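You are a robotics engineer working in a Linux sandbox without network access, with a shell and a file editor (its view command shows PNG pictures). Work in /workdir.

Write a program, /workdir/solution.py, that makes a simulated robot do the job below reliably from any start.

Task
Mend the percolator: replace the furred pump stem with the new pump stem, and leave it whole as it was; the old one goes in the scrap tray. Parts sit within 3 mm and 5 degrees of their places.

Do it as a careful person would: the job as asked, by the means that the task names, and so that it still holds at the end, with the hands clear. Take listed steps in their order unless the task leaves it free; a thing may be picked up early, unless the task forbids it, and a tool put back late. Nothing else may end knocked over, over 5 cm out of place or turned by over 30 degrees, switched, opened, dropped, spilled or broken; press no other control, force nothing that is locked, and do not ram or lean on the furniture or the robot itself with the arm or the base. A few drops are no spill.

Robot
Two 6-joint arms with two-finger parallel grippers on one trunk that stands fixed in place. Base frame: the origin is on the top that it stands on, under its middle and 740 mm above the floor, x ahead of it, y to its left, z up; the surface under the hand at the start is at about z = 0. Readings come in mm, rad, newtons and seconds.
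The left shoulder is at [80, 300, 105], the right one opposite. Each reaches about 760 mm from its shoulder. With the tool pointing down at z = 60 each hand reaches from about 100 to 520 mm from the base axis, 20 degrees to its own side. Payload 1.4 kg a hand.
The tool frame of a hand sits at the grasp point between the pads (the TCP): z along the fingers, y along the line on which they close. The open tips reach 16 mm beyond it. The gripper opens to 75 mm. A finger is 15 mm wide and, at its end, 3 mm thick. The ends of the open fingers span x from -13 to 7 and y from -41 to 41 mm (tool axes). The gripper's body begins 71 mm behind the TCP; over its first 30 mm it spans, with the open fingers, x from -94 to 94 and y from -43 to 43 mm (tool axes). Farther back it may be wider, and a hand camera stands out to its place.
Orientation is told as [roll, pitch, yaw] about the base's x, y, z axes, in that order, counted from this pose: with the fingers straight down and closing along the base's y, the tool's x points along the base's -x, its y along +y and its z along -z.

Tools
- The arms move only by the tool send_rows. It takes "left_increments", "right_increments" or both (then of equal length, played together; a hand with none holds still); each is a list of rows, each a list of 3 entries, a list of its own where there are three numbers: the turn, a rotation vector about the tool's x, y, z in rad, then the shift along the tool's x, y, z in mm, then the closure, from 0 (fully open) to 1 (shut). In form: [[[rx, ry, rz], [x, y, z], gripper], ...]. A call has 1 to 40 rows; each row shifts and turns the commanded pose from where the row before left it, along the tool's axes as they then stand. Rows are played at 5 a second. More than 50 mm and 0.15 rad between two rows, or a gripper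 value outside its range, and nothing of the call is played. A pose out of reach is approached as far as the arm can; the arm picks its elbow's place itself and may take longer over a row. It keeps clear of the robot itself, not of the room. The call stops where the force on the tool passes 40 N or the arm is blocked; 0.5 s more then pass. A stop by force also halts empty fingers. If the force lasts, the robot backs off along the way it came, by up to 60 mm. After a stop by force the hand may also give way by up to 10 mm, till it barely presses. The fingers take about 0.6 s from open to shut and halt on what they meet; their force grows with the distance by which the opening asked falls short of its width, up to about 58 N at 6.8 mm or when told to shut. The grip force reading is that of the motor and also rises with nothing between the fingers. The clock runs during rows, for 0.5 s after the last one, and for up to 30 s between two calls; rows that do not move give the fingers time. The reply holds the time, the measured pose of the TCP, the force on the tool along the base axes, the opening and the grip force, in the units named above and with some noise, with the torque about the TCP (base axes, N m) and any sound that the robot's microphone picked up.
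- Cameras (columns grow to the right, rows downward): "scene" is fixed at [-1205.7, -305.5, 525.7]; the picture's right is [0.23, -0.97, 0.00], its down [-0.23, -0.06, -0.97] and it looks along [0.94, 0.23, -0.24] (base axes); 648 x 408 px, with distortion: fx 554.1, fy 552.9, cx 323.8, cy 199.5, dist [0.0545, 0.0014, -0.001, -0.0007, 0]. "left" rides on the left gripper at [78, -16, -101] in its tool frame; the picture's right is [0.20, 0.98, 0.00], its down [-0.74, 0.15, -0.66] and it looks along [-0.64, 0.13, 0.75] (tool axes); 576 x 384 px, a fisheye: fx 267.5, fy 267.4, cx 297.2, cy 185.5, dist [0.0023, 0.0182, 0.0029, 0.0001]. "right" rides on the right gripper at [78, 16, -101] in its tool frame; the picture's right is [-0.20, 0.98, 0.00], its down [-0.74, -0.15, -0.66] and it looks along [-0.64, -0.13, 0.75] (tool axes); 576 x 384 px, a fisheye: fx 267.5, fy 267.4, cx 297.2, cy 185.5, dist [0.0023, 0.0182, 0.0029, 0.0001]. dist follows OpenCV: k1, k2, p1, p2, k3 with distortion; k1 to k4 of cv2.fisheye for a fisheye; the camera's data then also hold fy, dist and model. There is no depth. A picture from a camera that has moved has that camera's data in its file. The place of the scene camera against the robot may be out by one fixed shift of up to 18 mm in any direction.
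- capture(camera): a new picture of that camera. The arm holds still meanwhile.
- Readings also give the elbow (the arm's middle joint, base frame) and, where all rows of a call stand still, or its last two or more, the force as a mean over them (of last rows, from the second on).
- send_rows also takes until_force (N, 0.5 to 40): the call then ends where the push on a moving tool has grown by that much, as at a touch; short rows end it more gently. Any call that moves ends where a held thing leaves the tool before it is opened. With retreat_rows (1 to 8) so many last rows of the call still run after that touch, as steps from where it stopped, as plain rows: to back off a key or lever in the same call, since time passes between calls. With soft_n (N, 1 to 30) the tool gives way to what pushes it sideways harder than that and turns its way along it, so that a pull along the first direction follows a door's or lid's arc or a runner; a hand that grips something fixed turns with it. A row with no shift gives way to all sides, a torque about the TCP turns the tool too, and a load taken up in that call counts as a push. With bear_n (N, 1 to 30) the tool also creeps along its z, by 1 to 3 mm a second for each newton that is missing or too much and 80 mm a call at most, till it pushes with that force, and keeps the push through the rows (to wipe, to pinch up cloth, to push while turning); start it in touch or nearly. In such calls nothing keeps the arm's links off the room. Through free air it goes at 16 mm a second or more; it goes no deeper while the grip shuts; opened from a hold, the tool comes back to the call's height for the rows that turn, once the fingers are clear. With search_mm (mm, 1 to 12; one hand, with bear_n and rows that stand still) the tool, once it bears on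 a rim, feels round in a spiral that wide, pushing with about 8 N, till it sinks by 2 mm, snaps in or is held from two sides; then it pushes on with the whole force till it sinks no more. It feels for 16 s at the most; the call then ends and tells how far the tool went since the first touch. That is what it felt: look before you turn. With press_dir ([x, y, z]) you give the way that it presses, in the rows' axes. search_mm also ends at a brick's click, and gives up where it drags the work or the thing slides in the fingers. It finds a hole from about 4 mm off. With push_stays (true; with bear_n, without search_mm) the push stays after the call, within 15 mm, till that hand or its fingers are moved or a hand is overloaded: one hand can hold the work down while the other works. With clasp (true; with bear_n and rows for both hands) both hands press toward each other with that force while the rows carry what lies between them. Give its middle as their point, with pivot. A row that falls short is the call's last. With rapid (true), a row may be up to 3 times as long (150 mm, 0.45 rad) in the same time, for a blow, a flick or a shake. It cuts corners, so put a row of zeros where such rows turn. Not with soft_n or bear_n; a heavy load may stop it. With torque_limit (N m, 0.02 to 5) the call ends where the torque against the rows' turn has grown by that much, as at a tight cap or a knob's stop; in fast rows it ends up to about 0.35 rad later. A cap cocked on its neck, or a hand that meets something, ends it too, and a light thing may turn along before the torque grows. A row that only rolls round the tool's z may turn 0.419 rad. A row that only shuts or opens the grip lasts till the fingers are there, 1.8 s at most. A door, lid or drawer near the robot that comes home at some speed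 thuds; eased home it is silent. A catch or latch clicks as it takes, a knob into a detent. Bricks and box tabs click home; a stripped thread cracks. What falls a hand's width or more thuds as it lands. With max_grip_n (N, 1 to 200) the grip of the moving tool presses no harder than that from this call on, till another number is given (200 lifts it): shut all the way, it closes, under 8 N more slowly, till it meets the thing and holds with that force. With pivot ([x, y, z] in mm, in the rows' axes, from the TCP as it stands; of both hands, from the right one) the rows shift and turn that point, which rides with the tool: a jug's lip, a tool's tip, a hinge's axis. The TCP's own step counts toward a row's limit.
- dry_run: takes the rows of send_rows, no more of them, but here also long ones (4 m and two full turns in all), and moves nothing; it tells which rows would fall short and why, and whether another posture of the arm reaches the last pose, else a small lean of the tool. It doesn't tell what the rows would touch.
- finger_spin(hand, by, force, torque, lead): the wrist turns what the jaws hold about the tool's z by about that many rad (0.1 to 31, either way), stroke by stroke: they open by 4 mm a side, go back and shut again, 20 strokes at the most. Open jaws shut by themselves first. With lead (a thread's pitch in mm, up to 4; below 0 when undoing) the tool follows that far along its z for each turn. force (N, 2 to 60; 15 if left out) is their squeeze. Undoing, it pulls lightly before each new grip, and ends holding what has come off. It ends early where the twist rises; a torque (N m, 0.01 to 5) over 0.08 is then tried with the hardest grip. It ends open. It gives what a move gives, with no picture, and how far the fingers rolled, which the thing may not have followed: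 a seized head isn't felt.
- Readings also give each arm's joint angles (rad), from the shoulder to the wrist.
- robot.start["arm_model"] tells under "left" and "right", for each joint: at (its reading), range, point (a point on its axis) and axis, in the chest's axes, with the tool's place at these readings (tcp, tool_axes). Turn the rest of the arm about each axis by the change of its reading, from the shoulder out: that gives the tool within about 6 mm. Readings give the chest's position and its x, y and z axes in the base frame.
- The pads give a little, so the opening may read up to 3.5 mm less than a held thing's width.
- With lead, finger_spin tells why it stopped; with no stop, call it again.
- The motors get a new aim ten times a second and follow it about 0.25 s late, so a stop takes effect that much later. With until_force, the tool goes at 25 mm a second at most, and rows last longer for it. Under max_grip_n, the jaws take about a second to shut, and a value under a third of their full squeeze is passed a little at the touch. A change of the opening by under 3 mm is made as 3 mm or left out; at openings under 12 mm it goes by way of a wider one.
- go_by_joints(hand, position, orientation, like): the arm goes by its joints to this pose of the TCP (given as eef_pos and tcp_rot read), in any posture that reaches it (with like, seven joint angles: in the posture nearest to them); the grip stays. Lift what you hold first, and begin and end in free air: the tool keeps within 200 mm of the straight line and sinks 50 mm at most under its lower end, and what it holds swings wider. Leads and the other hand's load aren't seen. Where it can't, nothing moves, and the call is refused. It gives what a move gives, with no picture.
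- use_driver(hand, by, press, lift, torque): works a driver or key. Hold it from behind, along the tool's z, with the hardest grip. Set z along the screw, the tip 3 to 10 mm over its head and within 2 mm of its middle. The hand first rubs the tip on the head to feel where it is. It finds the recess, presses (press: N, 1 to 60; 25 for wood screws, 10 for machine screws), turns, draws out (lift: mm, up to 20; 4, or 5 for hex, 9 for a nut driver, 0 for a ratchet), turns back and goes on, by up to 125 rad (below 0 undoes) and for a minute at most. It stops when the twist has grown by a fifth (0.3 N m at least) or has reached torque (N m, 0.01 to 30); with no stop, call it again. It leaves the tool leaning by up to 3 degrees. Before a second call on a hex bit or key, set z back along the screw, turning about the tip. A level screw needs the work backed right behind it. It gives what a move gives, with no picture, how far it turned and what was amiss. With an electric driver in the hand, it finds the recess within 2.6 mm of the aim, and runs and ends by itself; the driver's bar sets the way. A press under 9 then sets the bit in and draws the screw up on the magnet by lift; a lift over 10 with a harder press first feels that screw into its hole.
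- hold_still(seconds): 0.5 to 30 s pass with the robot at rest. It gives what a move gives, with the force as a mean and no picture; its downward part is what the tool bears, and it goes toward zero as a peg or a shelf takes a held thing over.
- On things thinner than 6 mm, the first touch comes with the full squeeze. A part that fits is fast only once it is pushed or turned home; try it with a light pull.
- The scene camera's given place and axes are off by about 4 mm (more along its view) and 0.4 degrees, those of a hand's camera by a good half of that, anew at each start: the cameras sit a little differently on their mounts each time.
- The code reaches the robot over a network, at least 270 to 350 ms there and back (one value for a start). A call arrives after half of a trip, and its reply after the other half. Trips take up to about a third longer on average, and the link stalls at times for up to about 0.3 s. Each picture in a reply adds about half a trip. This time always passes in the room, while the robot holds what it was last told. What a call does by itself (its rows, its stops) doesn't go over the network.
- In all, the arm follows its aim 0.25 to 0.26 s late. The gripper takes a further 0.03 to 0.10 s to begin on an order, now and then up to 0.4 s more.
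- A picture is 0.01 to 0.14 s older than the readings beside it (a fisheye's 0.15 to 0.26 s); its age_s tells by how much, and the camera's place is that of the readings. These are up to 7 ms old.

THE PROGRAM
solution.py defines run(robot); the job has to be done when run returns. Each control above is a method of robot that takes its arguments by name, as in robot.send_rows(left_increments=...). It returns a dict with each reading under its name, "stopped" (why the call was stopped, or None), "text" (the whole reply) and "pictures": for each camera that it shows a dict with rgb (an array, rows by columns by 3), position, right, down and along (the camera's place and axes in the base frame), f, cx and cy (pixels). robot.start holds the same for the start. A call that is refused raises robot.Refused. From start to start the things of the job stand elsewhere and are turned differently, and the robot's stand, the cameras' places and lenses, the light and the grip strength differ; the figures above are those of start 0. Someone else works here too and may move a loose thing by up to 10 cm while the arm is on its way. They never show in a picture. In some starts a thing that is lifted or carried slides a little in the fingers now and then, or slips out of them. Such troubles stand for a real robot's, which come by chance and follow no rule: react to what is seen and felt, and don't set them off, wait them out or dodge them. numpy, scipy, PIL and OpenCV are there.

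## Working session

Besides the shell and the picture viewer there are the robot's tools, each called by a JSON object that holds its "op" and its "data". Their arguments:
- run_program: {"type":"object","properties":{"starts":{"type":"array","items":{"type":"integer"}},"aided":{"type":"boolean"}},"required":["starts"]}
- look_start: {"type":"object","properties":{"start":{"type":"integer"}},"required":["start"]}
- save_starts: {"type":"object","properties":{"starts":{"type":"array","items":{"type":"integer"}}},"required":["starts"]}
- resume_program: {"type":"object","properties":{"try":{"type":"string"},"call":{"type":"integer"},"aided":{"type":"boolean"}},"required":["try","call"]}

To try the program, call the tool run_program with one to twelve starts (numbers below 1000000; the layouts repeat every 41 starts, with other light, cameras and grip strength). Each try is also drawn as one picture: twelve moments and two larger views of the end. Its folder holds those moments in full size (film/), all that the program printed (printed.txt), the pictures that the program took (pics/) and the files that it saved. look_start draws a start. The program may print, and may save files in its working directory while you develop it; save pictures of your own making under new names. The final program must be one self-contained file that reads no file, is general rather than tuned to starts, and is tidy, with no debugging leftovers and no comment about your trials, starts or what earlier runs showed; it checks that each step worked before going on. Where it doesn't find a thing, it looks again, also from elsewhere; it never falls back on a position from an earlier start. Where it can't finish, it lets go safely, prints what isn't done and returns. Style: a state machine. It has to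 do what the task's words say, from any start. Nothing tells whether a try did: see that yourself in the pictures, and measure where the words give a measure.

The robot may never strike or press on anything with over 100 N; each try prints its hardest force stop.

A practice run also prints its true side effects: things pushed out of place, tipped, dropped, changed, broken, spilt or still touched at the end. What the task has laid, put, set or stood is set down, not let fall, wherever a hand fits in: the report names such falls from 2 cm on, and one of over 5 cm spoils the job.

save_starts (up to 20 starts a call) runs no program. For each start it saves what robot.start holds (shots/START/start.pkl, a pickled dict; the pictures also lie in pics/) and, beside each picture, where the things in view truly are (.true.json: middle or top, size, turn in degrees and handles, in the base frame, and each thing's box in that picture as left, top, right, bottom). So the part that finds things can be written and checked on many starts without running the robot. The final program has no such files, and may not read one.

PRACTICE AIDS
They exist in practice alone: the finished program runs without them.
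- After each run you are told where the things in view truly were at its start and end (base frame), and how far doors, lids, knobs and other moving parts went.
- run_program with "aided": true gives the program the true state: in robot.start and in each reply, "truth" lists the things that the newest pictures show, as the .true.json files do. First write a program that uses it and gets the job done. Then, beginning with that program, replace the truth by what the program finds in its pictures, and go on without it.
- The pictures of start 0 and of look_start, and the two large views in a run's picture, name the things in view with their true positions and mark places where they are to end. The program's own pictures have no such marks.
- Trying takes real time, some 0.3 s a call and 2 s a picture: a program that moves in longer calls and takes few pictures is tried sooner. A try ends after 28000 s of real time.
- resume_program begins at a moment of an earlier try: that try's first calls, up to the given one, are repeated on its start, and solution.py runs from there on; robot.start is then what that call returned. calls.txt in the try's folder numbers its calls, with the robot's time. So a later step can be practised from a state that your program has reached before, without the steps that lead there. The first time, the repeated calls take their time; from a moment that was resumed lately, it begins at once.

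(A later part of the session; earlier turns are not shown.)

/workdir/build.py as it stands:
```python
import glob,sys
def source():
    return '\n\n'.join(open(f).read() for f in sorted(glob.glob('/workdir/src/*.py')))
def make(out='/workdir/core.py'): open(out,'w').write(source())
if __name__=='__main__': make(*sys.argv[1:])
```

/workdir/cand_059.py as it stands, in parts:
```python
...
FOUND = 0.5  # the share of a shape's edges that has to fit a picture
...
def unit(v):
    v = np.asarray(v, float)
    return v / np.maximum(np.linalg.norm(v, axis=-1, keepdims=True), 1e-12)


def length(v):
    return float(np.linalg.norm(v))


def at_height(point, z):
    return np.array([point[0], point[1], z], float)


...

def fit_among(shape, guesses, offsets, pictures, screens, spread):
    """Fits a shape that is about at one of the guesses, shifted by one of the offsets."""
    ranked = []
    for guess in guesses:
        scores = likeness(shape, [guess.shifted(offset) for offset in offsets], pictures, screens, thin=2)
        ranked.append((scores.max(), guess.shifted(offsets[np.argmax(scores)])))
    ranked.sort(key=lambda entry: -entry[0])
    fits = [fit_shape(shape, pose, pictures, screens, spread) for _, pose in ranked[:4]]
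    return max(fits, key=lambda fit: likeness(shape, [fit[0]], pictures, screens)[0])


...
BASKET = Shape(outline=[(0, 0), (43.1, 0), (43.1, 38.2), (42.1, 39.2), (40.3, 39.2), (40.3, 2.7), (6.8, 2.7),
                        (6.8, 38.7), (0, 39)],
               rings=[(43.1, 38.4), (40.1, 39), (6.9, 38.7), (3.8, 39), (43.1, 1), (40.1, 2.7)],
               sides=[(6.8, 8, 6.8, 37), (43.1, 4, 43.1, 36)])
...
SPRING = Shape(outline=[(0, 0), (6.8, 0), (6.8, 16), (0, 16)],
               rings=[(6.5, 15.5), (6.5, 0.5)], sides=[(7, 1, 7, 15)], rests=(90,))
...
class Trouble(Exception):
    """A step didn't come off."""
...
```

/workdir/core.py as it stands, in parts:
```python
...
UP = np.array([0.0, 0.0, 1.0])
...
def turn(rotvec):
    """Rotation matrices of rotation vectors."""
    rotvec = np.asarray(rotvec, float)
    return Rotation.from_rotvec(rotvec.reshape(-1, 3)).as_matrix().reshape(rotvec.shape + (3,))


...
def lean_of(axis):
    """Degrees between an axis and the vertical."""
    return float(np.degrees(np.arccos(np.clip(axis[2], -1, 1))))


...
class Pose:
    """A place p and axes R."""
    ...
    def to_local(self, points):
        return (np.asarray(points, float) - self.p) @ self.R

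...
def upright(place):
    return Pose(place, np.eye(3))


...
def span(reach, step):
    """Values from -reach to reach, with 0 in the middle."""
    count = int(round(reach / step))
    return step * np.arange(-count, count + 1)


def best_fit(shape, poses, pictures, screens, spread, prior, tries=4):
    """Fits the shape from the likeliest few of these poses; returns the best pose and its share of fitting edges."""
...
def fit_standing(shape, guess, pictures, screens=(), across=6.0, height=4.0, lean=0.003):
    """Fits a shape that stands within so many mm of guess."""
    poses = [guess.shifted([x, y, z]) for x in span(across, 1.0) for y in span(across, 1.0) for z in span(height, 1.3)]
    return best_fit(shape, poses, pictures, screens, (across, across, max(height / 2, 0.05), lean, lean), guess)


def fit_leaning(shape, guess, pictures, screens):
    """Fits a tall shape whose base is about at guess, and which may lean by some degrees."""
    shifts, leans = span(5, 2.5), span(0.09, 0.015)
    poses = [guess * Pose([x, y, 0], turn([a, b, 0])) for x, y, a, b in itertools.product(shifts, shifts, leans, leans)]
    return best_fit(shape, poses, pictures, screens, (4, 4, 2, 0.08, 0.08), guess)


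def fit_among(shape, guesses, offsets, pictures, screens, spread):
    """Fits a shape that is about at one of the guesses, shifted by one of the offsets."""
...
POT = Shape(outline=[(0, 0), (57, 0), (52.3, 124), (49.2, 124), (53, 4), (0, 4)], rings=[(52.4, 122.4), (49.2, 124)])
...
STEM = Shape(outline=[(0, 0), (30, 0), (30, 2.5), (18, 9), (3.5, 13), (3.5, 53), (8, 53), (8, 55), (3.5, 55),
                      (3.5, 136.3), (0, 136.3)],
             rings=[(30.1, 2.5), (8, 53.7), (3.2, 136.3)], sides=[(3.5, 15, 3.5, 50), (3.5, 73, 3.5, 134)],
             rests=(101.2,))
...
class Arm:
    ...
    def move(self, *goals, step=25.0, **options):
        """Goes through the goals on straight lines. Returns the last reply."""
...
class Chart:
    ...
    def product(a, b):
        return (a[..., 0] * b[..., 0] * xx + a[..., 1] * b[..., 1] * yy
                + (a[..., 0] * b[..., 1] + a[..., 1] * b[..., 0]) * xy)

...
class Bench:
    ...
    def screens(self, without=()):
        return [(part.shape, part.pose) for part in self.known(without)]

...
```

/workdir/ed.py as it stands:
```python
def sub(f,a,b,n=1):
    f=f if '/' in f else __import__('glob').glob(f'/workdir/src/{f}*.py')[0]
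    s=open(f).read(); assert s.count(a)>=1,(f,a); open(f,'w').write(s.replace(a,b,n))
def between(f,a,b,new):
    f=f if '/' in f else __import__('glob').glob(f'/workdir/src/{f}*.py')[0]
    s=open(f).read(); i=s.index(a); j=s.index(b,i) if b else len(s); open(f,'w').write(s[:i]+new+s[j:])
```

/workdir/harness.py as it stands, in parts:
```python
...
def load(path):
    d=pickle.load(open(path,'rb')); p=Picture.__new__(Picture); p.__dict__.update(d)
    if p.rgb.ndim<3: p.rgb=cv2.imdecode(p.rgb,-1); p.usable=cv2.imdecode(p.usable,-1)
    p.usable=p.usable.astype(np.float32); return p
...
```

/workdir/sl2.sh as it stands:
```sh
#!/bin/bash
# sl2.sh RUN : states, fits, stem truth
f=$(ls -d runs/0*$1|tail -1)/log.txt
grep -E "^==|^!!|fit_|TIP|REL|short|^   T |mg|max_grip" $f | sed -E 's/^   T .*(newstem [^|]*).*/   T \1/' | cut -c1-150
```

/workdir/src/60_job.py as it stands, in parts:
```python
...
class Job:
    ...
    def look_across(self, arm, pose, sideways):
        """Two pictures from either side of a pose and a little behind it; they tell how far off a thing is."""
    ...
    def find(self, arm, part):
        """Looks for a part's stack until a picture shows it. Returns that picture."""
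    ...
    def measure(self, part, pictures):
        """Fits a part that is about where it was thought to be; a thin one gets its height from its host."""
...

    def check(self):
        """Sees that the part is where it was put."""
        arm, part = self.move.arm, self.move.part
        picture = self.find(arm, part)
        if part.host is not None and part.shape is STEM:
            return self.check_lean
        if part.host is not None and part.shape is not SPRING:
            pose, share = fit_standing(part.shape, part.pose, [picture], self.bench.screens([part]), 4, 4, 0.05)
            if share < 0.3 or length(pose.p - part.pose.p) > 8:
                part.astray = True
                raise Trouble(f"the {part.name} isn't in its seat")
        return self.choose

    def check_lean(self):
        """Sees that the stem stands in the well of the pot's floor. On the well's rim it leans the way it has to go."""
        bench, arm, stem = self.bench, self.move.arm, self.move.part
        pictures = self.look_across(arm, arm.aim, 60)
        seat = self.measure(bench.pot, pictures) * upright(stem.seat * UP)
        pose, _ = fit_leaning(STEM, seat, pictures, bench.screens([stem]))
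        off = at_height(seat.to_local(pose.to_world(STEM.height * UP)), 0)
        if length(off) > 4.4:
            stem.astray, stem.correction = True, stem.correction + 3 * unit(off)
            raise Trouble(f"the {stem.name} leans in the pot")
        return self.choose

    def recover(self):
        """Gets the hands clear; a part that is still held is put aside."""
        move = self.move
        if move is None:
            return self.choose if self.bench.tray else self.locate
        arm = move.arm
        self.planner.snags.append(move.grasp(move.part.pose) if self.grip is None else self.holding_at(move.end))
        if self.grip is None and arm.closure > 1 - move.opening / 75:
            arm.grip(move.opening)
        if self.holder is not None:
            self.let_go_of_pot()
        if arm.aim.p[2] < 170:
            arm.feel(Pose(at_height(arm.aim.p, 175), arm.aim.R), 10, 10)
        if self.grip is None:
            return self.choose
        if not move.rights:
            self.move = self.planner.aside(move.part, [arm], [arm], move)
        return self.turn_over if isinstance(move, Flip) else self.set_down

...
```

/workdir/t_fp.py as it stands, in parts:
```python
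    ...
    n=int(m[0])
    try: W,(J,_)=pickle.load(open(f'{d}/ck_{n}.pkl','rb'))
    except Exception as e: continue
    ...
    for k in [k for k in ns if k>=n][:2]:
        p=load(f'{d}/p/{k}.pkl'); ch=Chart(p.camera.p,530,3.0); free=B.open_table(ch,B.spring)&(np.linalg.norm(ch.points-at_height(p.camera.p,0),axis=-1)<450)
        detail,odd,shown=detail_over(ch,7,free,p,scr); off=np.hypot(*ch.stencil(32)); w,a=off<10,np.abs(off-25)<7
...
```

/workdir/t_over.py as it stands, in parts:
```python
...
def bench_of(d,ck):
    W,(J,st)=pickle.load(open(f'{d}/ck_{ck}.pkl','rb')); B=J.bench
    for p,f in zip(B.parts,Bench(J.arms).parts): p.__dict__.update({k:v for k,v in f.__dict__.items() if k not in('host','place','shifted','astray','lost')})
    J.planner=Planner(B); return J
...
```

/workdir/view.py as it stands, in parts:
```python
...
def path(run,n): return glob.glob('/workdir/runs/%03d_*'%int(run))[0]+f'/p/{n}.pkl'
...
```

```bash
cd /workdir && ./sl2.sh 62_start85 | cut -c1-200 | head -50; grep -m3 "^   T " runs/062_start85/log.txt | cut -c1-600
```

```text
   T newstem [395.0, -68.0] [35.0, 173.0] t1 
== align call 171
   fit_held STEM [319.6 214.5 136.8] lean [-2.3  1.4] q 0.80 err [ 4.6 -1.5 -2.2] tilt 2
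   fit_stan POT [309.8 133.5  -1.1] lean [ 1.2 -0.4] q 0.75 err [-0.8  1.4 -1.1] tilt 0
== seat call 175
   REL new out 3.6 side -0.6 pitch 35 nudge 0
   feel short 10.9
== release call 182
== check call 184
== check_lean call 186
   fit_stan POT [309.6 133.8  -0.7] lean [ 0.6 -0.1] q 0.87 err [-1.   1.7 -0.7] tilt 0
   fit_lean STEM [312.5 136.2   1.6] lean [-0.9 -0.9] q 0.65 err [-0.5  4.2 -2.4] tilt 5
   TIP [ -0.7   0.6 134.3] q 0.65 true 5 [ 2.4 -0.1  4. ]
   T newstem [313.0, 132.0] [4.0, 146.0] t5 
== choose call 190
== approach call 190 left basket -> new stem pitch 30  swings [0. 0.]
== grasp call 192
   fit_stan BASKET [333.2 317.9  -2.1] lean [0.6 0.1] q 0.82 err [ 0.2 -2.1 -2.1] tilt 0
197 send l 4 {'max_grip_n': 30} t 444.5 [330.0, 318.9, 39.0] F [-0.4, -0.4, 0.0] w 12.8 25.8
== lift call 197
   fit_held BASKET [331.6 318.4  32.6] lean [ 1. -0.] q 0.87 err [-0.4 -0.6 -1.4] tilt 0
   T newstem [313.0, 132.0] [4.0, 146.0] t5 
== align call 199
   fit_held BASKET [231.2  82.8 165.4] lean [ 0.1 -0.1] q 0.87 err [2.2 0.8 0.4] tilt 1
   fit_stan POT [309.2 133.1  -0.4] lean [ 0.5 -0.1] q 0.77 err [-1.4  1.  -0.4] tilt 0
   fit_stan STEM [315.7 129.6   3.6] lean [-3.   1.7] q 0.76 err [ 2.7 -2.4 -0.4] tilt 5
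== seat call 203
   REL basket out 6.8 side 2.9 pitch 30 nudge 0
   feel short 7.4
== release call 210
== check call 212
   fit_stan BASKET [311.3 133.4  73.8] lean [0.1 1. ] q 0.69 err [ 0.3  0.4 -1.2] tilt 0
   T newstem [310.0, 133.0] [4.0, 141.0] t0 
== choose call 214
== approach call 214 left spreader plate -> new stem pitch 30  swings [0. 0.]
== grasp call 216
   fit_stan SPREADER [398.3 479.8  -1.4] lean [ 0.1 -0.2] q 0.87 err [ 0.3 -3.2 -1.4] tilt 0
224 send l 4 {'max_grip_n': 25} t 499.2 [396.1, 481.0, 22.3] F [-0.3, 0.4, 0.7] w 20.5 24.4
== lift call 224
   fit_held SPREADER [396.7 478.5  33.3] lean [-0.4 -0.6] q 0.79 err [-1.3 -2.5 -0.7] tilt 0
   T newstem [310.0, 133.0] [4.0, 141.0] t0 
== align call 226
   fit_held SPREADER [230.9  81.8 165.6] lean [ 1.2 -0.6] q 0.78 err [0.9 0.8 0.6] tilt 1
   fit_stan POT [310.7 132.7  -0.8] lean [0.2 0.2] q 0.73 err [ 0.1  0.6 -0.8] tilt 0
   fit_stan STEM [309.  133.4   3.2] lean [ 0.6 -0.1] q 0.57 err [-1.   0.4 -0.8] tilt 0
== seat call 230
   REL spreader out -0.3 side 0.5 pitch 30 nudge 0
   feel short 8.1
== release call 234
== check call 236
   T percopot [315.0, 128.0] [0.0, 125.0] t0 | newstem [395.0, -68.0] [35.0, 173.0] t1 | percolid [258.0, 494.0] [0.0, 47.0] t0 | scraptray [311.0, -226.0] [0.0, 28.0] t0 | spreaplat [398.0, 483.0] [0.0, 15.0] t0 | furrestem [201.0, -55.0] [0.0, 137.0] t0 | grounbask [333.0, 320.0] [0.0, 40.0] t0 | baskespri [396.0, -69.0] [91.0, 107.0] t1
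   T percopot [315.0, 128.0] [0.0, 125.0] t0 | newstem [313.0, 132.0] [4.0, 146.0] t5 | percolid [258.0, 494.0] [0.0, 47.0] t0 | scraptray [311.0, -226.0] [0.0, 28.0] t0 | spreaplat [398.0, 483.0] [0.0, 15.0] t0 | furrestem [201.0, -55.0] [0.0, 137.0] t0 | grounbask [333.0, 320.0] [0.0, 40.0] t0 | baskespri [313.0, 132.0] [60.0, 78.0] t5
   T percopot [315.0, 128.0] [0.0, 125.0] t0 | newstem [313.0, 132.0] [4.0, 146.0] t5 | percolid [258.0, 494.0] [0.0, 47.0] t0 | scraptray [311.0, -226.0] [0.0, 28.0] t0 | spreaplat [398.0, 483.0] [0.0, 15.0] t0 | furrestem [201.0, -55.0] [0.0, 137.0] t0 | grounbask [332.0, 319.0] [34.0, 75.0] t0 | baskespri [313.0, 132.0] [60.0, 78.0] t5
```

```bash
cd /workdir && cat src/55_plan.py
```

```text
class Move:
    """An arm's errand: a part goes onto a host, or to a spot on the table or in the tray.

    The swings turn the hand from straight outward where it takes and gives the part.
    It keeps its pitch, unless a give_pitch is to right a fallen part.
    """

    def __init__(self, arm, part, pitch, take_swing, give_swing=0.0, host=None, spot=None, give_pitch=None):
        self.arm, self.part, self.host, self.spot = arm, part, host, spot
        self.pitch, self.take_swing, self.give_swing, self.give_pitch = pitch, take_swing, give_swing, give_pitch
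        self.rights, self.fallen = give_pitch is not None, part.fallen
        self.opening, self.give_roll = part.opening, 0.0
        self.brace = None  # where the other hand holds the pot meanwhile

    def grasp(self, pose):
        """The tool's pose on the part where it stands or lies at pose."""
        part, base, yaw = self.part, pose.p, self.arm.outward(pose.p) + self.take_swing
        if self.rights:
            base = at_height(pose.to_world(part.waists[0] * UP), 2.5 - part.floor)
            yaw += wrap(part.sides * (bearing(pose.R[:, 2]) - yaw)) / part.sides
        return part.grasp(base, yaw, self.pitch)

    def holding(self, grip, base):
        """The tool's pose that has the part, which is at grip in the tool frame, rest on the point base."""
        pitch = self.give_pitch if self.rights else self.pitch
        axes = pointing(self.arm.outward(base) + self.give_swing, pitch, self.give_roll)
        if not self.rights:
            axes = turn_between((axes @ grip.R)[:, 2], UP) @ axes
        return Pose(base - self.part.footing(Pose(np.zeros(3), axes) * grip), axes)

    @property
    def end(self):
        """Where the part's base is to come."""
        return self.spot if self.host is None else self.host.pose.p + self.part.seat * UP


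class Flip(Move):
    """An errand that turns a flat part back onto its base. The fingers pinch its rim, one on either face.

    They point along the bearing angle in its plane and dip by so many degrees towards its top.
    side tells which of them is on that face.
    """

    DEPTH = 13.0  # mm by which the fingertips pass the rim

    def __init__(self, arm, part, angle, dip, side, give_swing=0.0, spot=None):
        super().__init__(arm, part, None, angle, give_swing, spot=spot, give_pitch=60)
        self.dip, self.side = dip, side
        self.opening, self.give_roll = part.rim + 42, 90 * side

    def astride(self, dip, depth):
        """The tool's pose in the part's frame, with the rim midway between the fingers."""
        axes = turn([0, 0, self.take_swing]) @ turn([0, np.radians(90 - dip), 0]) @ turn([0, 0, self.side * np.pi / 2])
        rim = at_height(-self.part.shape.radius * heading(self.take_swing), self.part.rim / 2)
        return Pose(rim + (depth - 16) * axes[:, 2], axes)

    def skimming(self, pose):
        """The pose, shifted along its y axis if need be, so that the lower fingertip is clear of the table."""
        across = pose.R[:, 1] * np.sign(pose.R[2, 1])
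        tip = pose.p + 16 * pose.R[:, 2] - (self.opening / 2 + 3) * across
        return pose.shifted(across * max(2.5 - tip[2], 0) / max(across[2], 0.1))

    def grasp(self, pose, depth=DEPTH):
        return self.skimming(pose * self.astride(self.dip, depth))

    def gets_under(self, pose):
        """Whether the lower finger has room between the rim and the table."""
        shift = self.grasp(pose).p - (pose * self.astride(self.dip, self.DEPTH)).p
        return length(shift) < (self.opening - self.part.rim) / 2 - 1

    @property
    def grip(self):
        return self.astride(self.part.slope, self.DEPTH).inverse()

    def leaving(self):
        """The poses by which the open hand lets the rim down to the table and draws out from under it."""
        axes = self.holding(self.grip, self.spot).R
        level = unit(at_height(axes[:, 2], 0))
        low = self.skimming(Pose(self.spot - (self.part.shape.radius + 25) * level, axes))
        return [low, low.shifted(-30 * level), low.shifted(-35 * level + 50 * UP)]


class Planner:
    """Chooses the next move, and how to make it with the most room."""

    PITCHES = np.arange(10, 71, 5)
    SWINGS = np.radians([0, -15, 15, -30, 30, -45, 45, -60, 60])
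    HANDY = 12.0
    MOST_TILT = 26.0  # degrees from which a part tips onto its base by itself

    def __init__(self, bench):
        self.bench = bench
        self.least_ease = 6.0
        self.snags = []  # poses of the tool at which a step has failed

    def failures(self, point, axes=None):
        """How often a hand has failed over this point, or there with these axes."""
        return sum(length((snag.p - point)[:2]) < 40 and (axes is None or snag.angle_to(Pose(point, axes)) < 0.2)
                   for snag in self.snags)

    def lift(self, part, base, host):
        """How far a part at base has to rise to be clear of its host."""
        bench = self.bench
        if host is None:
            return 35.0
        return max(bench.top(host.root, bench.with_riders(part)) + 12 - base[2], 35.0)

    def ways(self, arm, part, base, host):
        """For each pitch, the merit of the best swing of a hand on the part at base, and that swing."""
        bench = self.bench
        near = [] if host is None else bench.with_riders(host.root)
        space = bench.space(arm, part.opening, near, bench.with_riders(part), other_pose=bench.other(arm).rest)
        lift = self.lift(part, base, host) * UP
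        grasps = [part.grasp(base, arm.outward(base) + swing, pitch) for pitch in self.PITCHES for swing in self.SWINGS]
        ease = space.ease([[grasp, grasp.shifted(lift / 2), grasp.shifted(1.1 * lift + 10 * UP)] for grasp in grasps])
        ease = ease.reshape(len(self.PITCHES), -1)
        flattest = 70 if host is None else 35 if part is bench.lid else 50  # a flat push on the lid slides the pot
        usable = (ease > self.least_ease) & (self.PITCHES[:, None] <= flattest)
        failures = np.reshape([self.failures(grasp.p, grasp.R) for grasp in grasps], ease.shape)
        merit = np.where(usable, ease - 8 * np.abs(self.SWINGS) - 6 * failures, -np.inf)
        return merit.max(axis=1) - 0.15 * np.abs(self.PITCHES - part.pitch), self.SWINGS[merit.argmax(axis=1)]

    def passable(self, move, held):
        """Whether there is a way for the hand with the part in it."""
        bench, arm, part = self.bench, move.arm, move.part
        grasp = move.grasp(part.pose)
        start = arm.aim if held else grasp.shifted(self.lift(part, part.pose.p, part.host) * UP)
        grip = grasp.inverse() * part.pose
        end = move.holding(grip, move.end + self.lift(part, move.end, move.host) * UP)
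        space = bench.space(arm, part.width, gone=bench.with_riders(part), other_pose=bench.other(arm).rest,
                            held=grip.to_world(surface_points(part.shape.outline, 12.0)))
        return space.route(start, end) is not None

    def best(self, moves, held=False):
        """The passable one of the (merit, move) pairs that has the most merit, or None."""
        ranked = sorted(moves, key=lambda entry: -entry[0])
        return next((move for merit, move in ranked if merit > -np.inf and self.passable(move, held)), None)

    def direct(self, part, host=None, spot=None):
        """The best move of a part onto its host or to a spot, or None."""
        base = spot if host is None else host.pose.p + part.seat * UP
        moves = []
        for arm in self.bench.arms:
            (take, take_swing), (give, give_swing) = (self.ways(arm, part, part.pose.p, part.host),
                                                      self.ways(arm, part, base, host))
            i = np.argmax(take + give)
            move = Move(arm, part, self.PITCHES[i], take_swing[i], give_swing[i], host, spot)
            moves.append((take[i] + give[i], move))
        return self.best(moves)

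    def handiness(self, arm, part, spots):
        """How easily the arm works on the part at each of these spots."""
        bench = self.bench
        holds = [(part, 0), (part, 40)] + [(bench.spring, 55), (bench.spring, 170)] * (part.shape is STEM)
        space = bench.space(arm, 75.0, gone=bench.with_riders(part), other_pose=bench.other(arm).rest)
        return space.ease([[held.grasp(spot + z * UP, arm.outward(spot), held.pitch) for held, z in holds]
                           for spot in spots])

    def to_table(self, part, user, wish, carriers, taken=None):
        """The best move of a part to a spot near wish that is handy for the arm user, or None.

        taken is the move that the part is already held for.
        """
        bench, moves = self.bench, []
        spots = bench.free_spots(part, user)
        if not len(spots):
            return None
        handiness = self.handiness(user, part, spots) - 10 * np.array([self.failures(spot) for spot in spots])
        worth = handiness - 20 * (handiness < self.HANDY) - 0.04 * np.linalg.norm(spots - wish, axis=1)
        for arm in carriers:
            if taken is None:
                take, swings = self.ways(arm, part, part.pose.p, part.host)
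            else:
                take, swings = np.where(self.PITCHES == taken.pitch, 0, -np.inf), 0 * self.PITCHES
            space = bench.space(arm, part.opening, gone=bench.with_riders(part), other_pose=bench.other(arm).rest)
            for i in np.argsort(-take)[:min(5, np.isfinite(take).sum())]:
                grasps = [part.grasp(spot, arm.outward(spot), self.PITCHES[i]) for spot in spots]
                ease = space.ease([[grasp, grasp.shifted(50 * UP)] for grasp in grasps])
                merit = np.where(ease > self.least_ease, take[i] + ease + worth, -np.inf)
                moves.append((merit.max(), Move(arm, part, self.PITCHES[i], swings[i], spot=spots[merit.argmax()])))
        return self.best(moves, taken is not None)

    def righting(self, part):
        """A move that stands a fallen part up, or else lays it down where that is easier, or None."""
        bench, moves = self.bench, []
        for arm in bench.arms:
            space = bench.space(arm, part.opening, bench.with_riders(part), other_pose=bench.other(arm).rest)
            spots = bench.free_spots(part, arm)
            if not len(spots):
                continue
            costs = 0.03 * np.linalg.norm(spots - part.pose.p, axis=1) - self.handiness(arm, part, spots)
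            along = bearing(part.pose.R[:, 2]) - arm.outward(part.pose.p)
            swings = along + np.arange(part.sides) * 2 * np.pi / part.sides
            for pitch, swing in itertools.product(range(-35, 46, 5), swings):
                moves += self.rightings(space, part, pitch, swing, spots[np.argsort(costs)[:8]])
        return self.best(moves)

    def rightings(self, space, part, pitch, swing, spots):
        """(merit, move) pairs that take a fallen part with this pitch and swing, and give it at one of the spots."""
        arm = space.arm
        grasp = Move(arm, part, pitch, swing, give_pitch=pitch).grasp(part.pose)
        grip = grasp.inverse() * part.pose
        take = space.ease([[grasp, grasp.shifted(50 * UP)]])[0]
        for give_pitch in range(-35, 66, 5) if take > self.least_ease else ():
            tilt = lean_of((pointing(0, give_pitch) @ grip.R)[:, 2])
            tilt = min(tilt, 180 - tilt) if part.shape is SPRING else tilt
            if tilt >= self.MOST_TILT and give_pitch != pitch:
                continue
            choices = [Move(arm, part, pitch, swing, np.radians(give_swing), spot=spot, give_pitch=give_pitch)
                       for give_swing in (0, -90, 90) for spot in spots]
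            ends = [move.holding(grip, move.spot) for move in choices]
            ease = space.ease([[end, end.shifted(45 * UP)] for end in ends])
            sideways = [abs(np.cross(unit(end.p - arm.base), (end * grip).R[:, 2])[2]) for end in ends]
            i = np.argmax(ease + 15 * np.array(sideways))
            if ease[i] > self.least_ease:
                yield min(take, ease[i]) - 0.5 * tilt - 6 * self.failures(grasp.p, grasp.R), choices[i]

    def flipping(self, part):
        """A move that turns a flat part back onto its base, or None."""
        bench, moves = self.bench, []
        for arm, side in itertools.product(bench.arms, (-1, 1)):
            takes = [Flip(arm, part, np.radians(angle), dip, side)
                     for angle in range(0, 360, 15) for dip in range(0, 41, 8)]
            takes = [move for move in takes if move.gets_under(part.pose)]
            gives = [Flip(arm, part, 0, 0, side, swing, spot)
                     for spot in bench.free_spots(part, arm) for swing in self.SWINGS]
            if not takes or not gives:
                continue
            space = bench.space(arm, takes[0].opening, [part], other_pose=bench.other(arm).rest)
            give_ease = space.ease([move.leaving() for move in gives])
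            worth = give_ease - [0.03 * length(move.spot - part.pose.p) + 3 * abs(move.give_swing)
                                 + 10 * self.failures(move.spot) for move in gives]
            give = gives[np.argmax(np.where(give_ease > self.least_ease, worth, -np.inf))]
            ways = [[move.grasp(part.pose), move.grasp(part.pose, -30).shifted(20 * UP)] for move in takes]
            for move, ease, (grasp, _) in zip(takes, space.ease(ways), ways):
                move.spot, move.give_swing = give.spot, give.give_swing
                cost = 0.4 * abs(move.dip - part.slope) + 6 * self.failures(grasp.p, grasp.R)
                if min(ease, give_ease.max()) > self.least_ease:
                    moves.append((ease + worth.max() - cost, move))
        return self.best(moves)

    def making_room(self, part, users):
        """A move that takes the nearest loose thing away from a fallen part."""
        apart, _, nearest = min((length((other.pose.p - part.pose.p)[:2]), other.name, other)
                                for other in self.bench.known([part, self.bench.pot]) if other.host is None)
        if apart > 200 or nearest.fallen:
            raise Trouble(f"there is no way to pick up the fallen {part.name}")
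        return self.aside(nearest, users)

    def worker(self):
        """The arm that best reaches into the pot."""
        bench = self.bench
        base = bench.pot.pose.p + bench.old.seat * UP
        return max(bench.arms, key=lambda arm: self.ways(arm, bench.old, base, bench.pot)[0].max()
                   - 8 * np.dot(heading(bench.handle_bearing), unit(arm.base - base)))

    def aside(self, part, users, carriers=None, taken=None):
        """A move that puts a part on the table: stems towards the tray, the rest out of the way."""
        for user in users:
            wish = at_height(self.bench.tray.p, 0) if part.shape is STEM else user.spot(-40, 280, 0)
            move = self.to_table(part, user, wish, carriers or self.bench.arms, taken)
            if move is not None:
                return move
        raise Trouble(f"there is no way to put the {part.name} aside")

    def again(self, move):
        """The move anew with its part in the hand: onto the host if that can still be reached, else aside."""
        merits, swings = self.ways(move.arm, move.part, move.end, move.host)
        same = self.PITCHES == move.pitch
        if merits[same] == -np.inf:
            return self.aside(move.part, [move.arm], [move.arm], move)
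        move.give_swing = swings[same][0]
        return move

    def opening(self, users):
        """A move that takes the lid off, and leaves the other hand room on the handle."""
        bench = self.bench
        for arm in users:
            try:
                move = self.aside(bench.lid, users, [arm])
                move.brace = self.handle_grasp(bench.other(arm), move.grasp(bench.lid.pose))
                return move
            except Trouble:
                continue
        raise Trouble("there is no room for one hand on the lid and one on the handle")

    def next_move(self):
        """The next move of the job, or None when it is done."""
        bench = self.bench
        worker = self.worker()
        users = [worker, bench.other(worker)]
        waiting = bench.waiting()
        for part in (bench.lid, bench.spreader, bench.spring, bench.new, bench.old):
            if part.fallen:
                return (self.flipping if part.rim else self.righting)(part) or self.making_room(part, users)
        if waiting and bench.lid.host is bench.pot:
            return self.opening(users)
        for part in (bench.spreader, bench.basket):
            if part.host is bench.old or part.host is bench.new and bench.new.astray:
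                return self.aside(part, users)
        if bench.old.host is bench.pot:
            return self.aside(bench.old, users)
        for part, host in waiting:
            if part is bench.spring and host.host is bench.pot:
                return self.aside(host, users)
            if part is bench.spring:
                for stem in (part.root, host.root):
                    unhandy = not stem.shifted and self.handiness(worker, stem, [stem.pose.p]) < self.HANDY
                    if stem.shape is STEM and (unhandy or self.failures(stem.pose.p) > 1):
                        stem.shifted = True
                        return self.aside(stem, users)
            if part is bench.spring and part.host is None:
                return self.direct(part, host) or self.righting(part) or self.making_room(part, users)
            return self.direct(part, host) or self.aside(part if part.root is bench.pot else part.root, users)
        if not bench.in_tray(bench.old):
            users.sort(key=lambda arm: length(arm.base - bench.tray.p))
            return self.direct(bench.old, spot=at_height(bench.tray.p, TRAY_FLOOR)) or self.aside(bench.old, users)
        return None

    def handle_grasp(self, arm, other_pose):
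        """The arm's best pose on the pot's handle, while the other arm is at other_pose."""
        bench = self.bench
        other = bench.other(arm)
        space = Space(arm, HANDLE_OPENING, other, other_pose, bench.obstacles(handle=False), bench.bar_points(HANDLE))
        grasps, costs = [], []
        middles = bench.bar_middles(HANDLE)
        slant = turn_between(UP, middles[5] - middles[9])
        for middle, pitch, swing in itertools.product(middles[5:9], range(20, 71, 10), range(-90, 91, 15)):
            axes = slant @ pointing(bench.handle_bearing + np.pi + np.radians(swing), pitch)
            grasps.append(Pose(middle - 5 * axes[:, 2], axes))
            x, y, z = grasps[-1].to_local(middles).T
            askew = np.abs(y[(z < 22) & (x < 14) & (x > np.minimum(z, 0) - 20)]).max()
            costs.append(0.05 * abs(swing) + 0.05 * abs(pitch - 50) + 0.05 * abs(middle[2] - 80) + 1.5 * askew)
        ease = space.ease([[grasp, grasp.shifted(-45 * grasp.R[:, 2])] for grasp in grasps])
        if ease.max() < 3:
            raise Trouble("there is no room for a hand on the pot's handle")
        return grasps[np.argmax(np.where(ease >= 3, ease - costs, -np.inf))]
```

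```bash
cd /workdir && sed -n 1,110p src/50_bench.py; cat t_over.py | head -40
```

```text
class Part:
    """A thing of the job, how the fingers take it, and where it was last seen.

    width: the fingers' opening on it; floor: how high over its base their tips come;
    pad: how far beyond the TCP its axis crosses the fingers; seat: how high over its host's base it belongs;
    lead: how far outward of its host's axis it is aimed; waists: how far from its base it may be taken when it lies;
    rim, slope: how thick a flat part's rim is, and by how many degrees its top rises from there.
    """

    def __init__(self, name, shape, width=0.0, floor=0.0, pad=0.0, force=0.0, pitch=30.0, seat=0.0, lead=0.0,
                 waists=(), rim=0.0, slope=0.0):
        self.name, self.shape, self.seat, self.lead = name, shape, seat, lead
        self.width, self.floor, self.pad, self.force, self.pitch = width, floor, pad, force, pitch
        self.waists, self.rim, self.slope = waists, rim, slope
        self.opening = width + 24
        self.sides = 12 if shape is SPRING else 2  # from how many the hand can come when it lies
        self.surface = surface_points(shape.outline)
        self.host = None
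        self.place = None
        self.shifted = False  # it was moved only to have it handier
        self.astray = False  # it may not be quite in its seat or place
        self.lost = False
        self.correction = np.zeros(3)  # what a failed try has taught about the aim at its seat

    @property
    def pose(self):
        return self.place if self.host is None else self.host.pose * upright(self.seat * UP)

    @property
    def fallen(self):
        return self.host is None and 45 < lean_of(self.place.R[:, 2]) <= (135 if self.shape is SPRING else 180)

    @property
    def hosts(self):
        return [] if self.host is None else [self.host, *self.host.hosts]

    @property
    def root(self):
        return [self, *self.hosts][-1]

    def missed(self):
        """Notes that it wasn't met in its place; after the second time it counts as lost."""
        self.lost, self.astray, self.waists = self.astray, True, self.waists[::-1]

    def footing(self, pose):
        """The point under its base that is as low as its lowest."""
        return at_height(pose.p, pose.to_world(self.surface)[:, 2].min())

    def grasp(self, base, yaw, pitch):
        """The tool's pose on this part where it stands at base."""
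        axes = pointing(yaw, pitch)
        lowest = min((axes @ corner)[2] for corner in ([6, 0, 16], [-4, 0, 16]))
        return Pose(base - at_height(axes @ [-1, 0, self.pad], lowest - self.floor), axes)


class Bench:
    """What is known of the things on the table, and the room between them."""

    def __init__(self, arms):
        self.arms = arms
        self.pot = Part("pot", POT)
        self.lid = Part("lid", LID, width=28.8, floor=24, pad=7, force=40, pitch=25, seat=119, lead=0.5,
                        rim=7, slope=18)
        self.spreader = Part("spreader plate", SPREADER, width=19.8, floor=3.5, pad=6, force=25, seat=111, lead=0.8,
                             rim=1, slope=4)
        self.basket = Part("basket", BASKET, width=12.6, floor=22, pad=8, force=30, seat=71, lead=1.6)
        self.spring = Part("spring", SPRING, width=13.0, floor=2.5, pad=11, force=15, pitch=35, seat=55, lead=2.8,
                           waists=(8,))
        self.old, self.new = (Part(name, STEM, width=6.0, floor=106, pad=4, force=35, seat=4, lead=1.2,
                                   waists=(66, 104)) for name in ("furred stem", "new stem"))
        self.parts = [self.pot, self.lid, self.spreader, self.basket, self.spring, self.old, self.new]
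        self.lid.host = self.old.host = self.pot
        self.spreader.host = self.basket.host = self.spring.host = self.old
        self.assembly = [(self.spring, self.new), (self.new, self.pot), (self.basket, self.new),
                         (self.spreader, self.new), (self.lid, self.pot)]
        self.handle_bearing = 0.0
        self.tray = None
        self.fixtures = np.concatenate([surface_points(POLE, 10.0)] + [
            box_points(upright(arm.base - [20, 0, 0]), BASE_PLATE) for arm in arms])
        self.chart = Chart([200, 0], 750, 8.0)
        self.free_radius = None

    def other(self, arm):
        return self.arms[self.arms[0] is arm]

    def with_riders(self, part):
        return [other for other in self.parts if other is part or part in other.hosts]

    def known(self, without=()):
        return [part for part in self.parts if part not in without and part.root.place is not None]

    def screens(self, without=()):
        return [(part.shape, part.pose) for part in self.known(without)]

    def top(self, part, without=()):
        """The height of a part with all that sits on it."""
        return max(rider.pose.p[2] + rider.shape.height for rider in self.with_riders(part) if rider not in without)

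    def in_tray(self, part):
        off = np.abs(self.tray.to_local(part.pose.p)[:2])
        return part.host is None and np.all(off < np.array(TRAY_SIZE[:2]) / 2 - 25)

    def waiting(self):
        """The parts that have yet to go into their seats, each with its host."""
        return [(part, host) for part, host in self.assembly if part.host is not host or part.astray]

    def undone(self):
        lines = [f"the {part.name} isn't seated on the {host.name}" for part, host in self.waiting()]
        return lines + ["the furred stem isn't in the scrap tray"] * (not self.in_tray(self.old))

"""t_over.py RUN ck part key first last: sight offline"""
import sys,time
from dims import *
from vf import rundir
def bench_of(d,ck):
    W,(J,st)=pickle.load(open(f'{d}/ck_{ck}.pkl','rb')); B=J.bench
    for p,f in zip(B.parts,Bench(J.arms).parts): p.__dict__.update({k:v for k,v in f.__dict__.items() if k not in('host','place','shifted','astray','lost')})
    J.planner=Planner(B); return J
if __name__=='__main__':
    d=rundir(sys.argv[1]); J=bench_of(d,sys.argv[2]); B=J.bench; part=getattr(B,sys.argv[3]); O=[];L=[]
    for n in range(int(sys.argv[5]),int(sys.argv[6])):
        if not os.path.exists(f'{d}/p/{n}.pkl'): continue
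        p=load(f'{d}/p/{n}.pkl'); t=[t for k,t in p.T.items() if sys.argv[4] in k][0]; c=np.array(t['centre'],float)
        t0=time.time(); screens=B.screens([part]); chart=Chart(p.camera.p,530,3.0)
        free=B.open_table(chart,part)&(np.linalg.norm(chart.points-at_height(p.camera.p,0),axis=-1)<450)
        pose,q=search_overturned(part.shape,chart,free,p,screens); t1=time.time()-t0
        ps,qs,_=search_standing(part.shape,[0],p.camera.p,450,[p],screens,B.taken(part),0.02)
        print(n,'view' if in_view(c[None],p,screens)[0] else '-   ','d%.0f'%length(c-p.camera.p),'| over',(part.shape.middle(pose)-c).round(),'q %.2f tilt %.0f yaw %.0f foot %.1f'%(q,lean_of(pose.R[:,2]),np.degrees(bearing(pose.R[:,2])),part.footing(pose)[2]),'| stand',(part.shape.middle(ps)-c).round(),'%.2f'%qs,'%.1fs'%t1)
        if q>0.45: O.append(draw(p,[(part.shape,pose)],3,130));L.append(str(n))
    if O: montage(O[:12],'v/m.png',4,1,L[:12])
```

```bash
cd /workdir && python build.py core.py >/dev/null 2>&1; cat > t_bl.py <<'E'
"""t_bl.py RUN... : lean of the basket / spreader against the pot"""
from t_over import *
import re,glob
def rel(shape,seat,P,screens,B):
    pot,q0=fit_standing(POT,B.pot.pose,P,screens,lean=0.05)
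    guess=pot*upright(seat*UP)
    shifts,leans=span(4,2),span(0.09,0.03)
    poses=[guess*Pose([x,y,z],turn([a,b,0])) for x,y,z,a,b in itertools.product(shifts,shifts,span(2,2),leans,leans)]
    pose,q=best_fit(shape,poses,P,screens,(4,4,2,0.08,0.08),guess)
    return '%s p %s lean %s %.1f q %.2f %.2f potlean %.1f'%(len(P),guess.to_local(pose.p).round(1),np.degrees(pose.R[:,2]@guess.R)[:2].round(1),lean_of(pose.R[:,2]@guess.R),q0,q,lean_of(pot.R[:,2]))
for d in sum([sorted(glob.glob(f'runs/{a}*')) for a in sys.argv[1:]],[]):
    if not os.path.exists(d+'/log.txt'): continue
    S=[(m[1],int(m[2]),m[3]) for m in re.finditer(r'^== (\w+) call (\d+)(.*)',open(d+'/log.txt').read(),re.M)]
    cur=''
    for i,(s,n,rest) in enumerate(S[:-1]):
        if rest.strip(): cur=rest
        P=[load(f'{d}/p/{k}.pkl') for k in range(n,S[i+1][1]+1) if os.path.exists(f'{d}/p/{k}.pkl') and k>n]
        what=None
        if s=='check' and 'basket -> new' in cur: what='basket'
        if s=='align' and 'spreader plate -> new' in cur: what='basket'
        if s=='check' and 'spreader plate -> new' in cur: what='spreader'
        if s=='align' and 'lid -> pot' in cur: what='spreader'
        if what is None or not P or not os.path.exists(f'{d}/ck_{n}.pkl'): continue
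        J=bench_of(d,n); B=J.bench; part=getattr(B,what)
        if s=='check': P=P[-1:]
        scr=[(STEM,B.new.pose),(POT,B.pot.pose)]
        if s=='align':
            h=J.move.part; out=[]
            t=[t for k,t in P[-1].T.items() if {'basket':'basket','spreader':'spreader'}[what] in k and 'spring' not in k]
        print(d[5:],s,what,rel(part.shape,4+part.seat,P,[(POT,B.pot.pose)] if 0 else B.screens([B.pot,part]+([J.move.part] if s=='align' else [])),B),flush=True)
E
ls runs | tail -30 | tr '\n' ' '; timeout 550 python t_bl.py 045_start8 045_start10 062_start85
```

```text
045_start93 046_start93 047_start93 048_start109 049_start84 050_start84 051_start84 052_start84 053_start84 054_start84 055_start84 056_start84 057_start93 058_start109 059_start200 059_start201 059_start202 059_start203 059_start204 059_start205 059_start206 059_start207 059_start208 059_start209 059_start210 059_start211 060_start203 061_start85 062_start85 063_start111 045_start84 align basket 2 p [ 0.7  1.6 -0.6] lean [0.1 0.5] 0.5 q 0.62 0.40 potlean 1.1
045_start84 align basket 2 p [ 0.5  2.2 -0.1] lean [ 0.  -0.8] 0.8 q 0.60 0.42 potlean 0.9
045_start84 align spreader 2 p [-0.2  3.   1.1] lean [-1.   2.6] 2.7 q 0.54 0.53 potlean 0.9
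045_start85 align basket 2 p [ 2.4  0.1 -0.5] lean [0.1 0. ] 0.1 q 0.72 0.53 potlean 0.4
045_start85 align spreader 2 p [1.6 2.1 0.3] lean [-0.2  1.7] 1.7 q 0.55 0.60 potlean 0.1
045_start86 align basket 2 p [2.4 1.2 0. ] lean [-0.3  0.2] 0.4 q 0.69 0.50 potlean 0.6
045_start86 align spreader 2 p [0.8 2.4 0.4] lean [-1.7  1.9] 2.6 q 0.50 0.55 potlean 0.6
045_start103 align basket 2 p [ 1.7 -1.7 -0.9] lean [0.2 0.2] 0.3 q 0.67 0.53 potlean 1.0
045_start103 align spreader 2 p [ 1.9 -0.1  0.8] lean [0.5 2. ] 2.1 q 0.61 0.58 potlean 0.9
045_start104 align basket 2 p [-0.7 -0.7 -0.3] lean [0.3 0.1] 0.3 q 0.56 0.52 potlean 1.0
045_start104 align spreader 2 p [-0.2  0.8  1.2] lean [0.1 2.6] 2.6 q 0.52 0.54 potlean 0.7
045_start107 align basket 2 p [ 1.8  1.  -0.1] lean [ 1.  -0.9] 1.3 q 0.64 0.50 potlean 0.2
045_start107 align spreader 2 p [1.1 1.5 0.2] lean [-1.1  3.4] 3.6 q 0.61 0.54 potlean 1.5
062_start85 align basket 2 p [-0.8  0.4 -0.3] lean [ 0.9 -0.4] 0.9 q 0.64 0.53 potlean 0.3
```

```bash
cd /workdir && python - <<'E'
s=open('t_bl.py').read()
s=s.replace("pose,q=best_fit(shape,poses,P,screens,","pose,q=best_fit(shape,poses,P,screens+[(POT,pot)],")
s=s.replace("if what is None or not P or not os.path.exists(f'{d}/ck_{n}.pkl'): continue","if what is None or not P: continue\n        n=min([int(f.split('_')[-1][:-4]) for f in glob.glob(d+'/ck_*.pkl') if int(f.split('_')[-1][:-4])>=n] or [0])\n        if not n: continue")
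s=s.replace("B.screens([B.pot,part]+([J.move.part] if s=='align' else []))","[(STEM,B.new.pose)]+([(BASKET,B.basket.pose)] if what=='spreader' else [])+([(J.move.part.shape,None)] if 0 else [])")
open('t_bl.py','w').write(s)
E
timeout 570 python t_bl.py 045_start8 045_start1 062_start85 | grep -v "align spreader"
```

```text
045_start84 check basket 1 p [1.1 0.7 0.8] lean [-0.6  1.3] 1.4 q 0.84 0.67 potlean 1.3
045_start84 align basket 2 p [ 0.7  2.9 -0.7] lean [ 0.2 -2. ] 2.0 q 0.62 0.61 potlean 1.1
045_start84 align basket 2 p [ 0.8  1.7 -0.1] lean [-0.5 -0.3] 0.6 q 0.60 0.54 potlean 0.9
045_start84 check spreader 1 p [-0.9  2.7  2.9] lean [-0.3  0.4] 0.5 q 0.83 0.79 potlean 1.1
045_start85 check basket 1 p [0.5 1.7 1.6] lean [0.4 0.9] 1.0 q 0.82 0.66 potlean 0.7
045_start85 align basket 2 p [ 2.5  0.1 -0.2] lean [ 0.1 -0.1] 0.1 q 0.72 0.66 potlean 0.4
045_start85 check spreader 1 p [1.  1.7 0.6] lean [-1.1  1. ] 1.5 q 0.85 0.77 potlean 1.8
045_start86 check basket 1 p [ 2.8  0.8 -0.4] lean [-0.4  0.4] 0.5 q 0.78 0.73 potlean 0.6
045_start86 align basket 2 p [2.4 1.3 0. ] lean [-0.2  0.1] 0.2 q 0.69 0.67 potlean 0.6
045_start86 check spreader 1 p [0.3 2.4 1.1] lean [-1.5  1.1] 1.9 q 0.86 0.86 potlean 1.8
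045_start103 check basket 1 p [ 1.8 -1.2  1. ] lean [-0.3  1.3] 1.4 q 0.92 0.70 potlean 1.3
045_start103 align basket 2 p [ 1.7 -1.9 -1. ] lean [-0.1  0.3] 0.3 q 0.67 0.67 potlean 1.0
045_start103 check spreader 1 p [0.9 1.  2.4] lean [-0.1  1.1] 1.1 q 0.85 0.81 potlean 1.4
045_start104 check basket 1 p [-0.  -1.   0.6] lean [-0.6  1.3] 1.5 q 0.88 0.77 potlean 1.6
045_start104 align basket 2 p [-0.7 -0.7 -0.3] lean [ 0.1 -0.1] 0.1 q 0.56 0.70 potlean 1.0
045_start104 check spreader 1 p [-1.2  0.8  2.2] lean [-0.7  1.5] 1.7 q 0.87 0.73 potlean 1.7
045_start107 check basket 1 p [1.5 0.3 0.1] lean [-0.   1.4] 1.4 q 0.71 0.63 potlean 1.0
045_start107 align basket 2 p [ 1.9  0.7 -0.6] lean [ 0.8 -0.1] 0.8 q 0.64 0.65 potlean 0.2
045_start107 check spreader 1 p [0.4 1.  1.9] lean [0.3 0.7] 0.8 q 0.74 0.73 potlean 0.3
045_start111 check basket 1 p [-0.5 -1.4  0.1] lean [-0.7  1.2] 1.4 q 0.80 0.77 potlean 1.6
045_start111 align basket 2 p [-1.3 -0.9 -0.3] lean [ 0.3 -1. ] 1.1 q 0.61 0.69 potlean 0.8
045_start111 check spreader 1 p [-1.6  1.5  1.8] lean [-0.6  1.5] 1.6 q 0.82 0.79 potlean 1.7
045_start113 check basket 1 p [ 2.   0.5 -0.3] lean [-0.8  0.2] 0.9 q 0.80 0.74 potlean 1.4
045_start113 align basket 2 p [ 2.  -0.  -0.3] lean [0.3 0.1] 0.3 q 0.65 0.71 potlean 0.7
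045_start113 check spreader 1 p [1.2 1.1 0.5] lean [-1.2 -0.5] 1.3 q 0.82 0.77 potlean 2.0
045_start115 check basket 1 p [ 1.5 -0.  -0.1] lean [0.5 0.6] 0.8 q 0.72 0.67 potlean 0.6
045_start115 align basket 2 p [ 2.4  0.3 -0.1] lean [-0.1 -0.2] 0.2 q 0.65 0.62 potlean 1.2
045_start115 check spreader 1 p [-0.2  1.5  2.1] lean [0.1 0.6] 0.6 q 0.76 0.80 potlean 0.8
045_start117 check basket 1 p [ 3.6 -2.5 -0.2] lean [-1.8  2.4] 3.0 q 0.87 0.63 potlean 1.0
045_start117 align basket 2 p [ 2.3 -1.3 -0.2] lean [-0.1 -0. ] 0.1 q 0.64 0.66 potlean 1.0
045_start117 check spreader 1 p [-0.3  1.1  1.9] lean [-0.1  0.8] 0.8 q 0.85 0.84 potlean 0.9
062_start85 check basket 1 p [ 1.6 -0.3 -0.8] lean [-0.8  0.6] 1.0 q 0.80 0.69 potlean 0.7
062_start85 align basket 2 p [-0.7  0.4 -0.3] lean [ 0.8 -0.5] 0.9 q 0.64 0.75 potlean 0.3
```

```bash
cd /workdir && cat > e_tmp.py <<'E'
from ed import *
between('60','    def check(self):','    def recover(self):','''    def check(self):
        """Sees that the part is where it was put."""
        arm, part = self.move.arm, self.move.part
        picture = self.find(arm, part)
        if part.host is None or part.shape is SPRING:
            return self.choose
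        pose, share = fit_standing(part.shape, part.pose, [picture], self.bench.screens([part]), 4, 4, 0.05)
        if share < 0.3 or length(pose.p - part.pose.p) > (14 if part.shape is STEM else 8):
            part.astray = True
            raise Trouble(f"the {part.name} isn't in its seat")
        return self.check_lean if part.shape is BASKET else self.choose

    def check_lean(self):
        """Sees by the basket that the stem is down in the well of the pot's floor; on its rim it leans towards it."""
        bench, arm = self.bench, self.move.arm
        stem, basket = bench.new, bench.basket
        pictures = self.look_across(arm, arm.aim, 60)
        seat = self.measure(bench.pot, pictures) * upright((stem.seat + basket.seat) * UP)
        pose, share = fit_leaning(BASKET, seat, pictures, bench.screens([basket]))
        axis = pose.R[:, 2] @ seat.R
        if share > FOUND and lean_of(axis) > 2.8:
            stem.astray, stem.correction = True, stem.correction + 4 * unit(at_height(axis, 0))
            raise Trouble(f"the {stem.name} leans in the pot")
        return self.choose

''')
between('25','def fit_leaning','def fit_among','''def fit_leaning(shape, guess, pictures, screens):
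    """Fits a shape whose base is about at guess, and which may lean by some degrees."""
    shifts, leans = itertools.product(span(4, 2), span(4, 2), span(2, 2)), span(0.09, 0.03)
    poses = [guess * Pose(shift, turn([a, b, 0])) for shift in shifts for a in leans for b in leans]
    return best_fit(shape, poses, pictures, screens, (4, 4, 2, 0.08, 0.08), guess)


''')
E
python e_tmp.py; sed -n '/def check(self)/,/def recover/p' src/60_job.py | head -40; grep -n "def check(self)" -A12 cand_059.py; grep -n "TIP" -B6 -A4 devjob.py
```

```text
    def check(self):
        """Sees that the part is where it was put."""
        arm, part = self.move.arm, self.move.part
        picture = self.find(arm, part)
        if part.host is None or part.shape is SPRING:
            return self.choose
        pose, share = fit_standing(part.shape, part.pose, [picture], self.bench.screens([part]), 4, 4, 0.05)
        if share < 0.3 or length(pose.p - part.pose.p) > (14 if part.shape is STEM else 8):
            part.astray = True
            raise Trouble(f"the {part.name} isn't in its seat")
        return self.check_lean if part.shape is BASKET else self.choose

    def check_lean(self):
        """Sees by the basket that the stem is down in the well of the pot's floor; on its rim it leans towards it."""
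        bench, arm = self.bench, self.move.arm
        stem, basket = bench.new, bench.basket
        pictures = self.look_across(arm, arm.aim, 60)
        seat = self.measure(bench.pot, pictures) * upright((stem.seat + basket.seat) * UP)
        pose, share = fit_leaning(BASKET, seat, pictures, bench.screens([basket]))
        axis = pose.R[:, 2] @ seat.R
        if share > FOUND and lean_of(axis) > 2.8:
            stem.astray, stem.correction = True, stem.correction + 4 * unit(at_height(axis, 0))
            raise Trouble(f"the {stem.name} leans in the pot")
        return self.choose

    def recover(self):
2368:    def check(self):
2369-        """Sees that the part is where it was put."""
2370-        arm, part = self.move.arm, self.move.part
2371-        picture = self.find(arm, part)
2372-        if part.host is not None and part.shape is not SPRING:
2373-            pose, share = fit_standing(part.shape, part.pose, [picture], self.bench.screens([part]), 4, 4, 0.05)
2374-            if share < 0.3 or length(pose.p - part.pose.p) > 8:
2375-                part.astray = True
2376-                raise Trouble(f"the {part.name} isn't in its seat")
2377-        return self.choose
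2378-
2379-    def recover(self):
2380-        """Gets the hands clear; a part that is still held is put aside."""
78-_off=Job.off_stem
79-def off(J,stem):
80-    r=_off(J,stem); W.log('   OFF',stem.name,r); return r
81-Job.off_stem=off
82-_fl=core.fit_leaning
83-def fl(shape,seat,P,sc):
84:    r=_fl(shape,seat,P,sc); r2=core.fit_standing.__closure__ and None; W.log('   TIP',seat.to_local(r[0].to_world(136*UP)),'q %.2f'%r[1],'true',W.truth('new pump')['tilt'],true_base('new stem')-true_base('pot')); return r
85-core.fit_leaning=fl
86-class W0:
87-    def __init__(s,W): s.start=pickle.load(open('/workdir/shots/0/start.pkl','rb'))
88-def boot(robot,ck):
```

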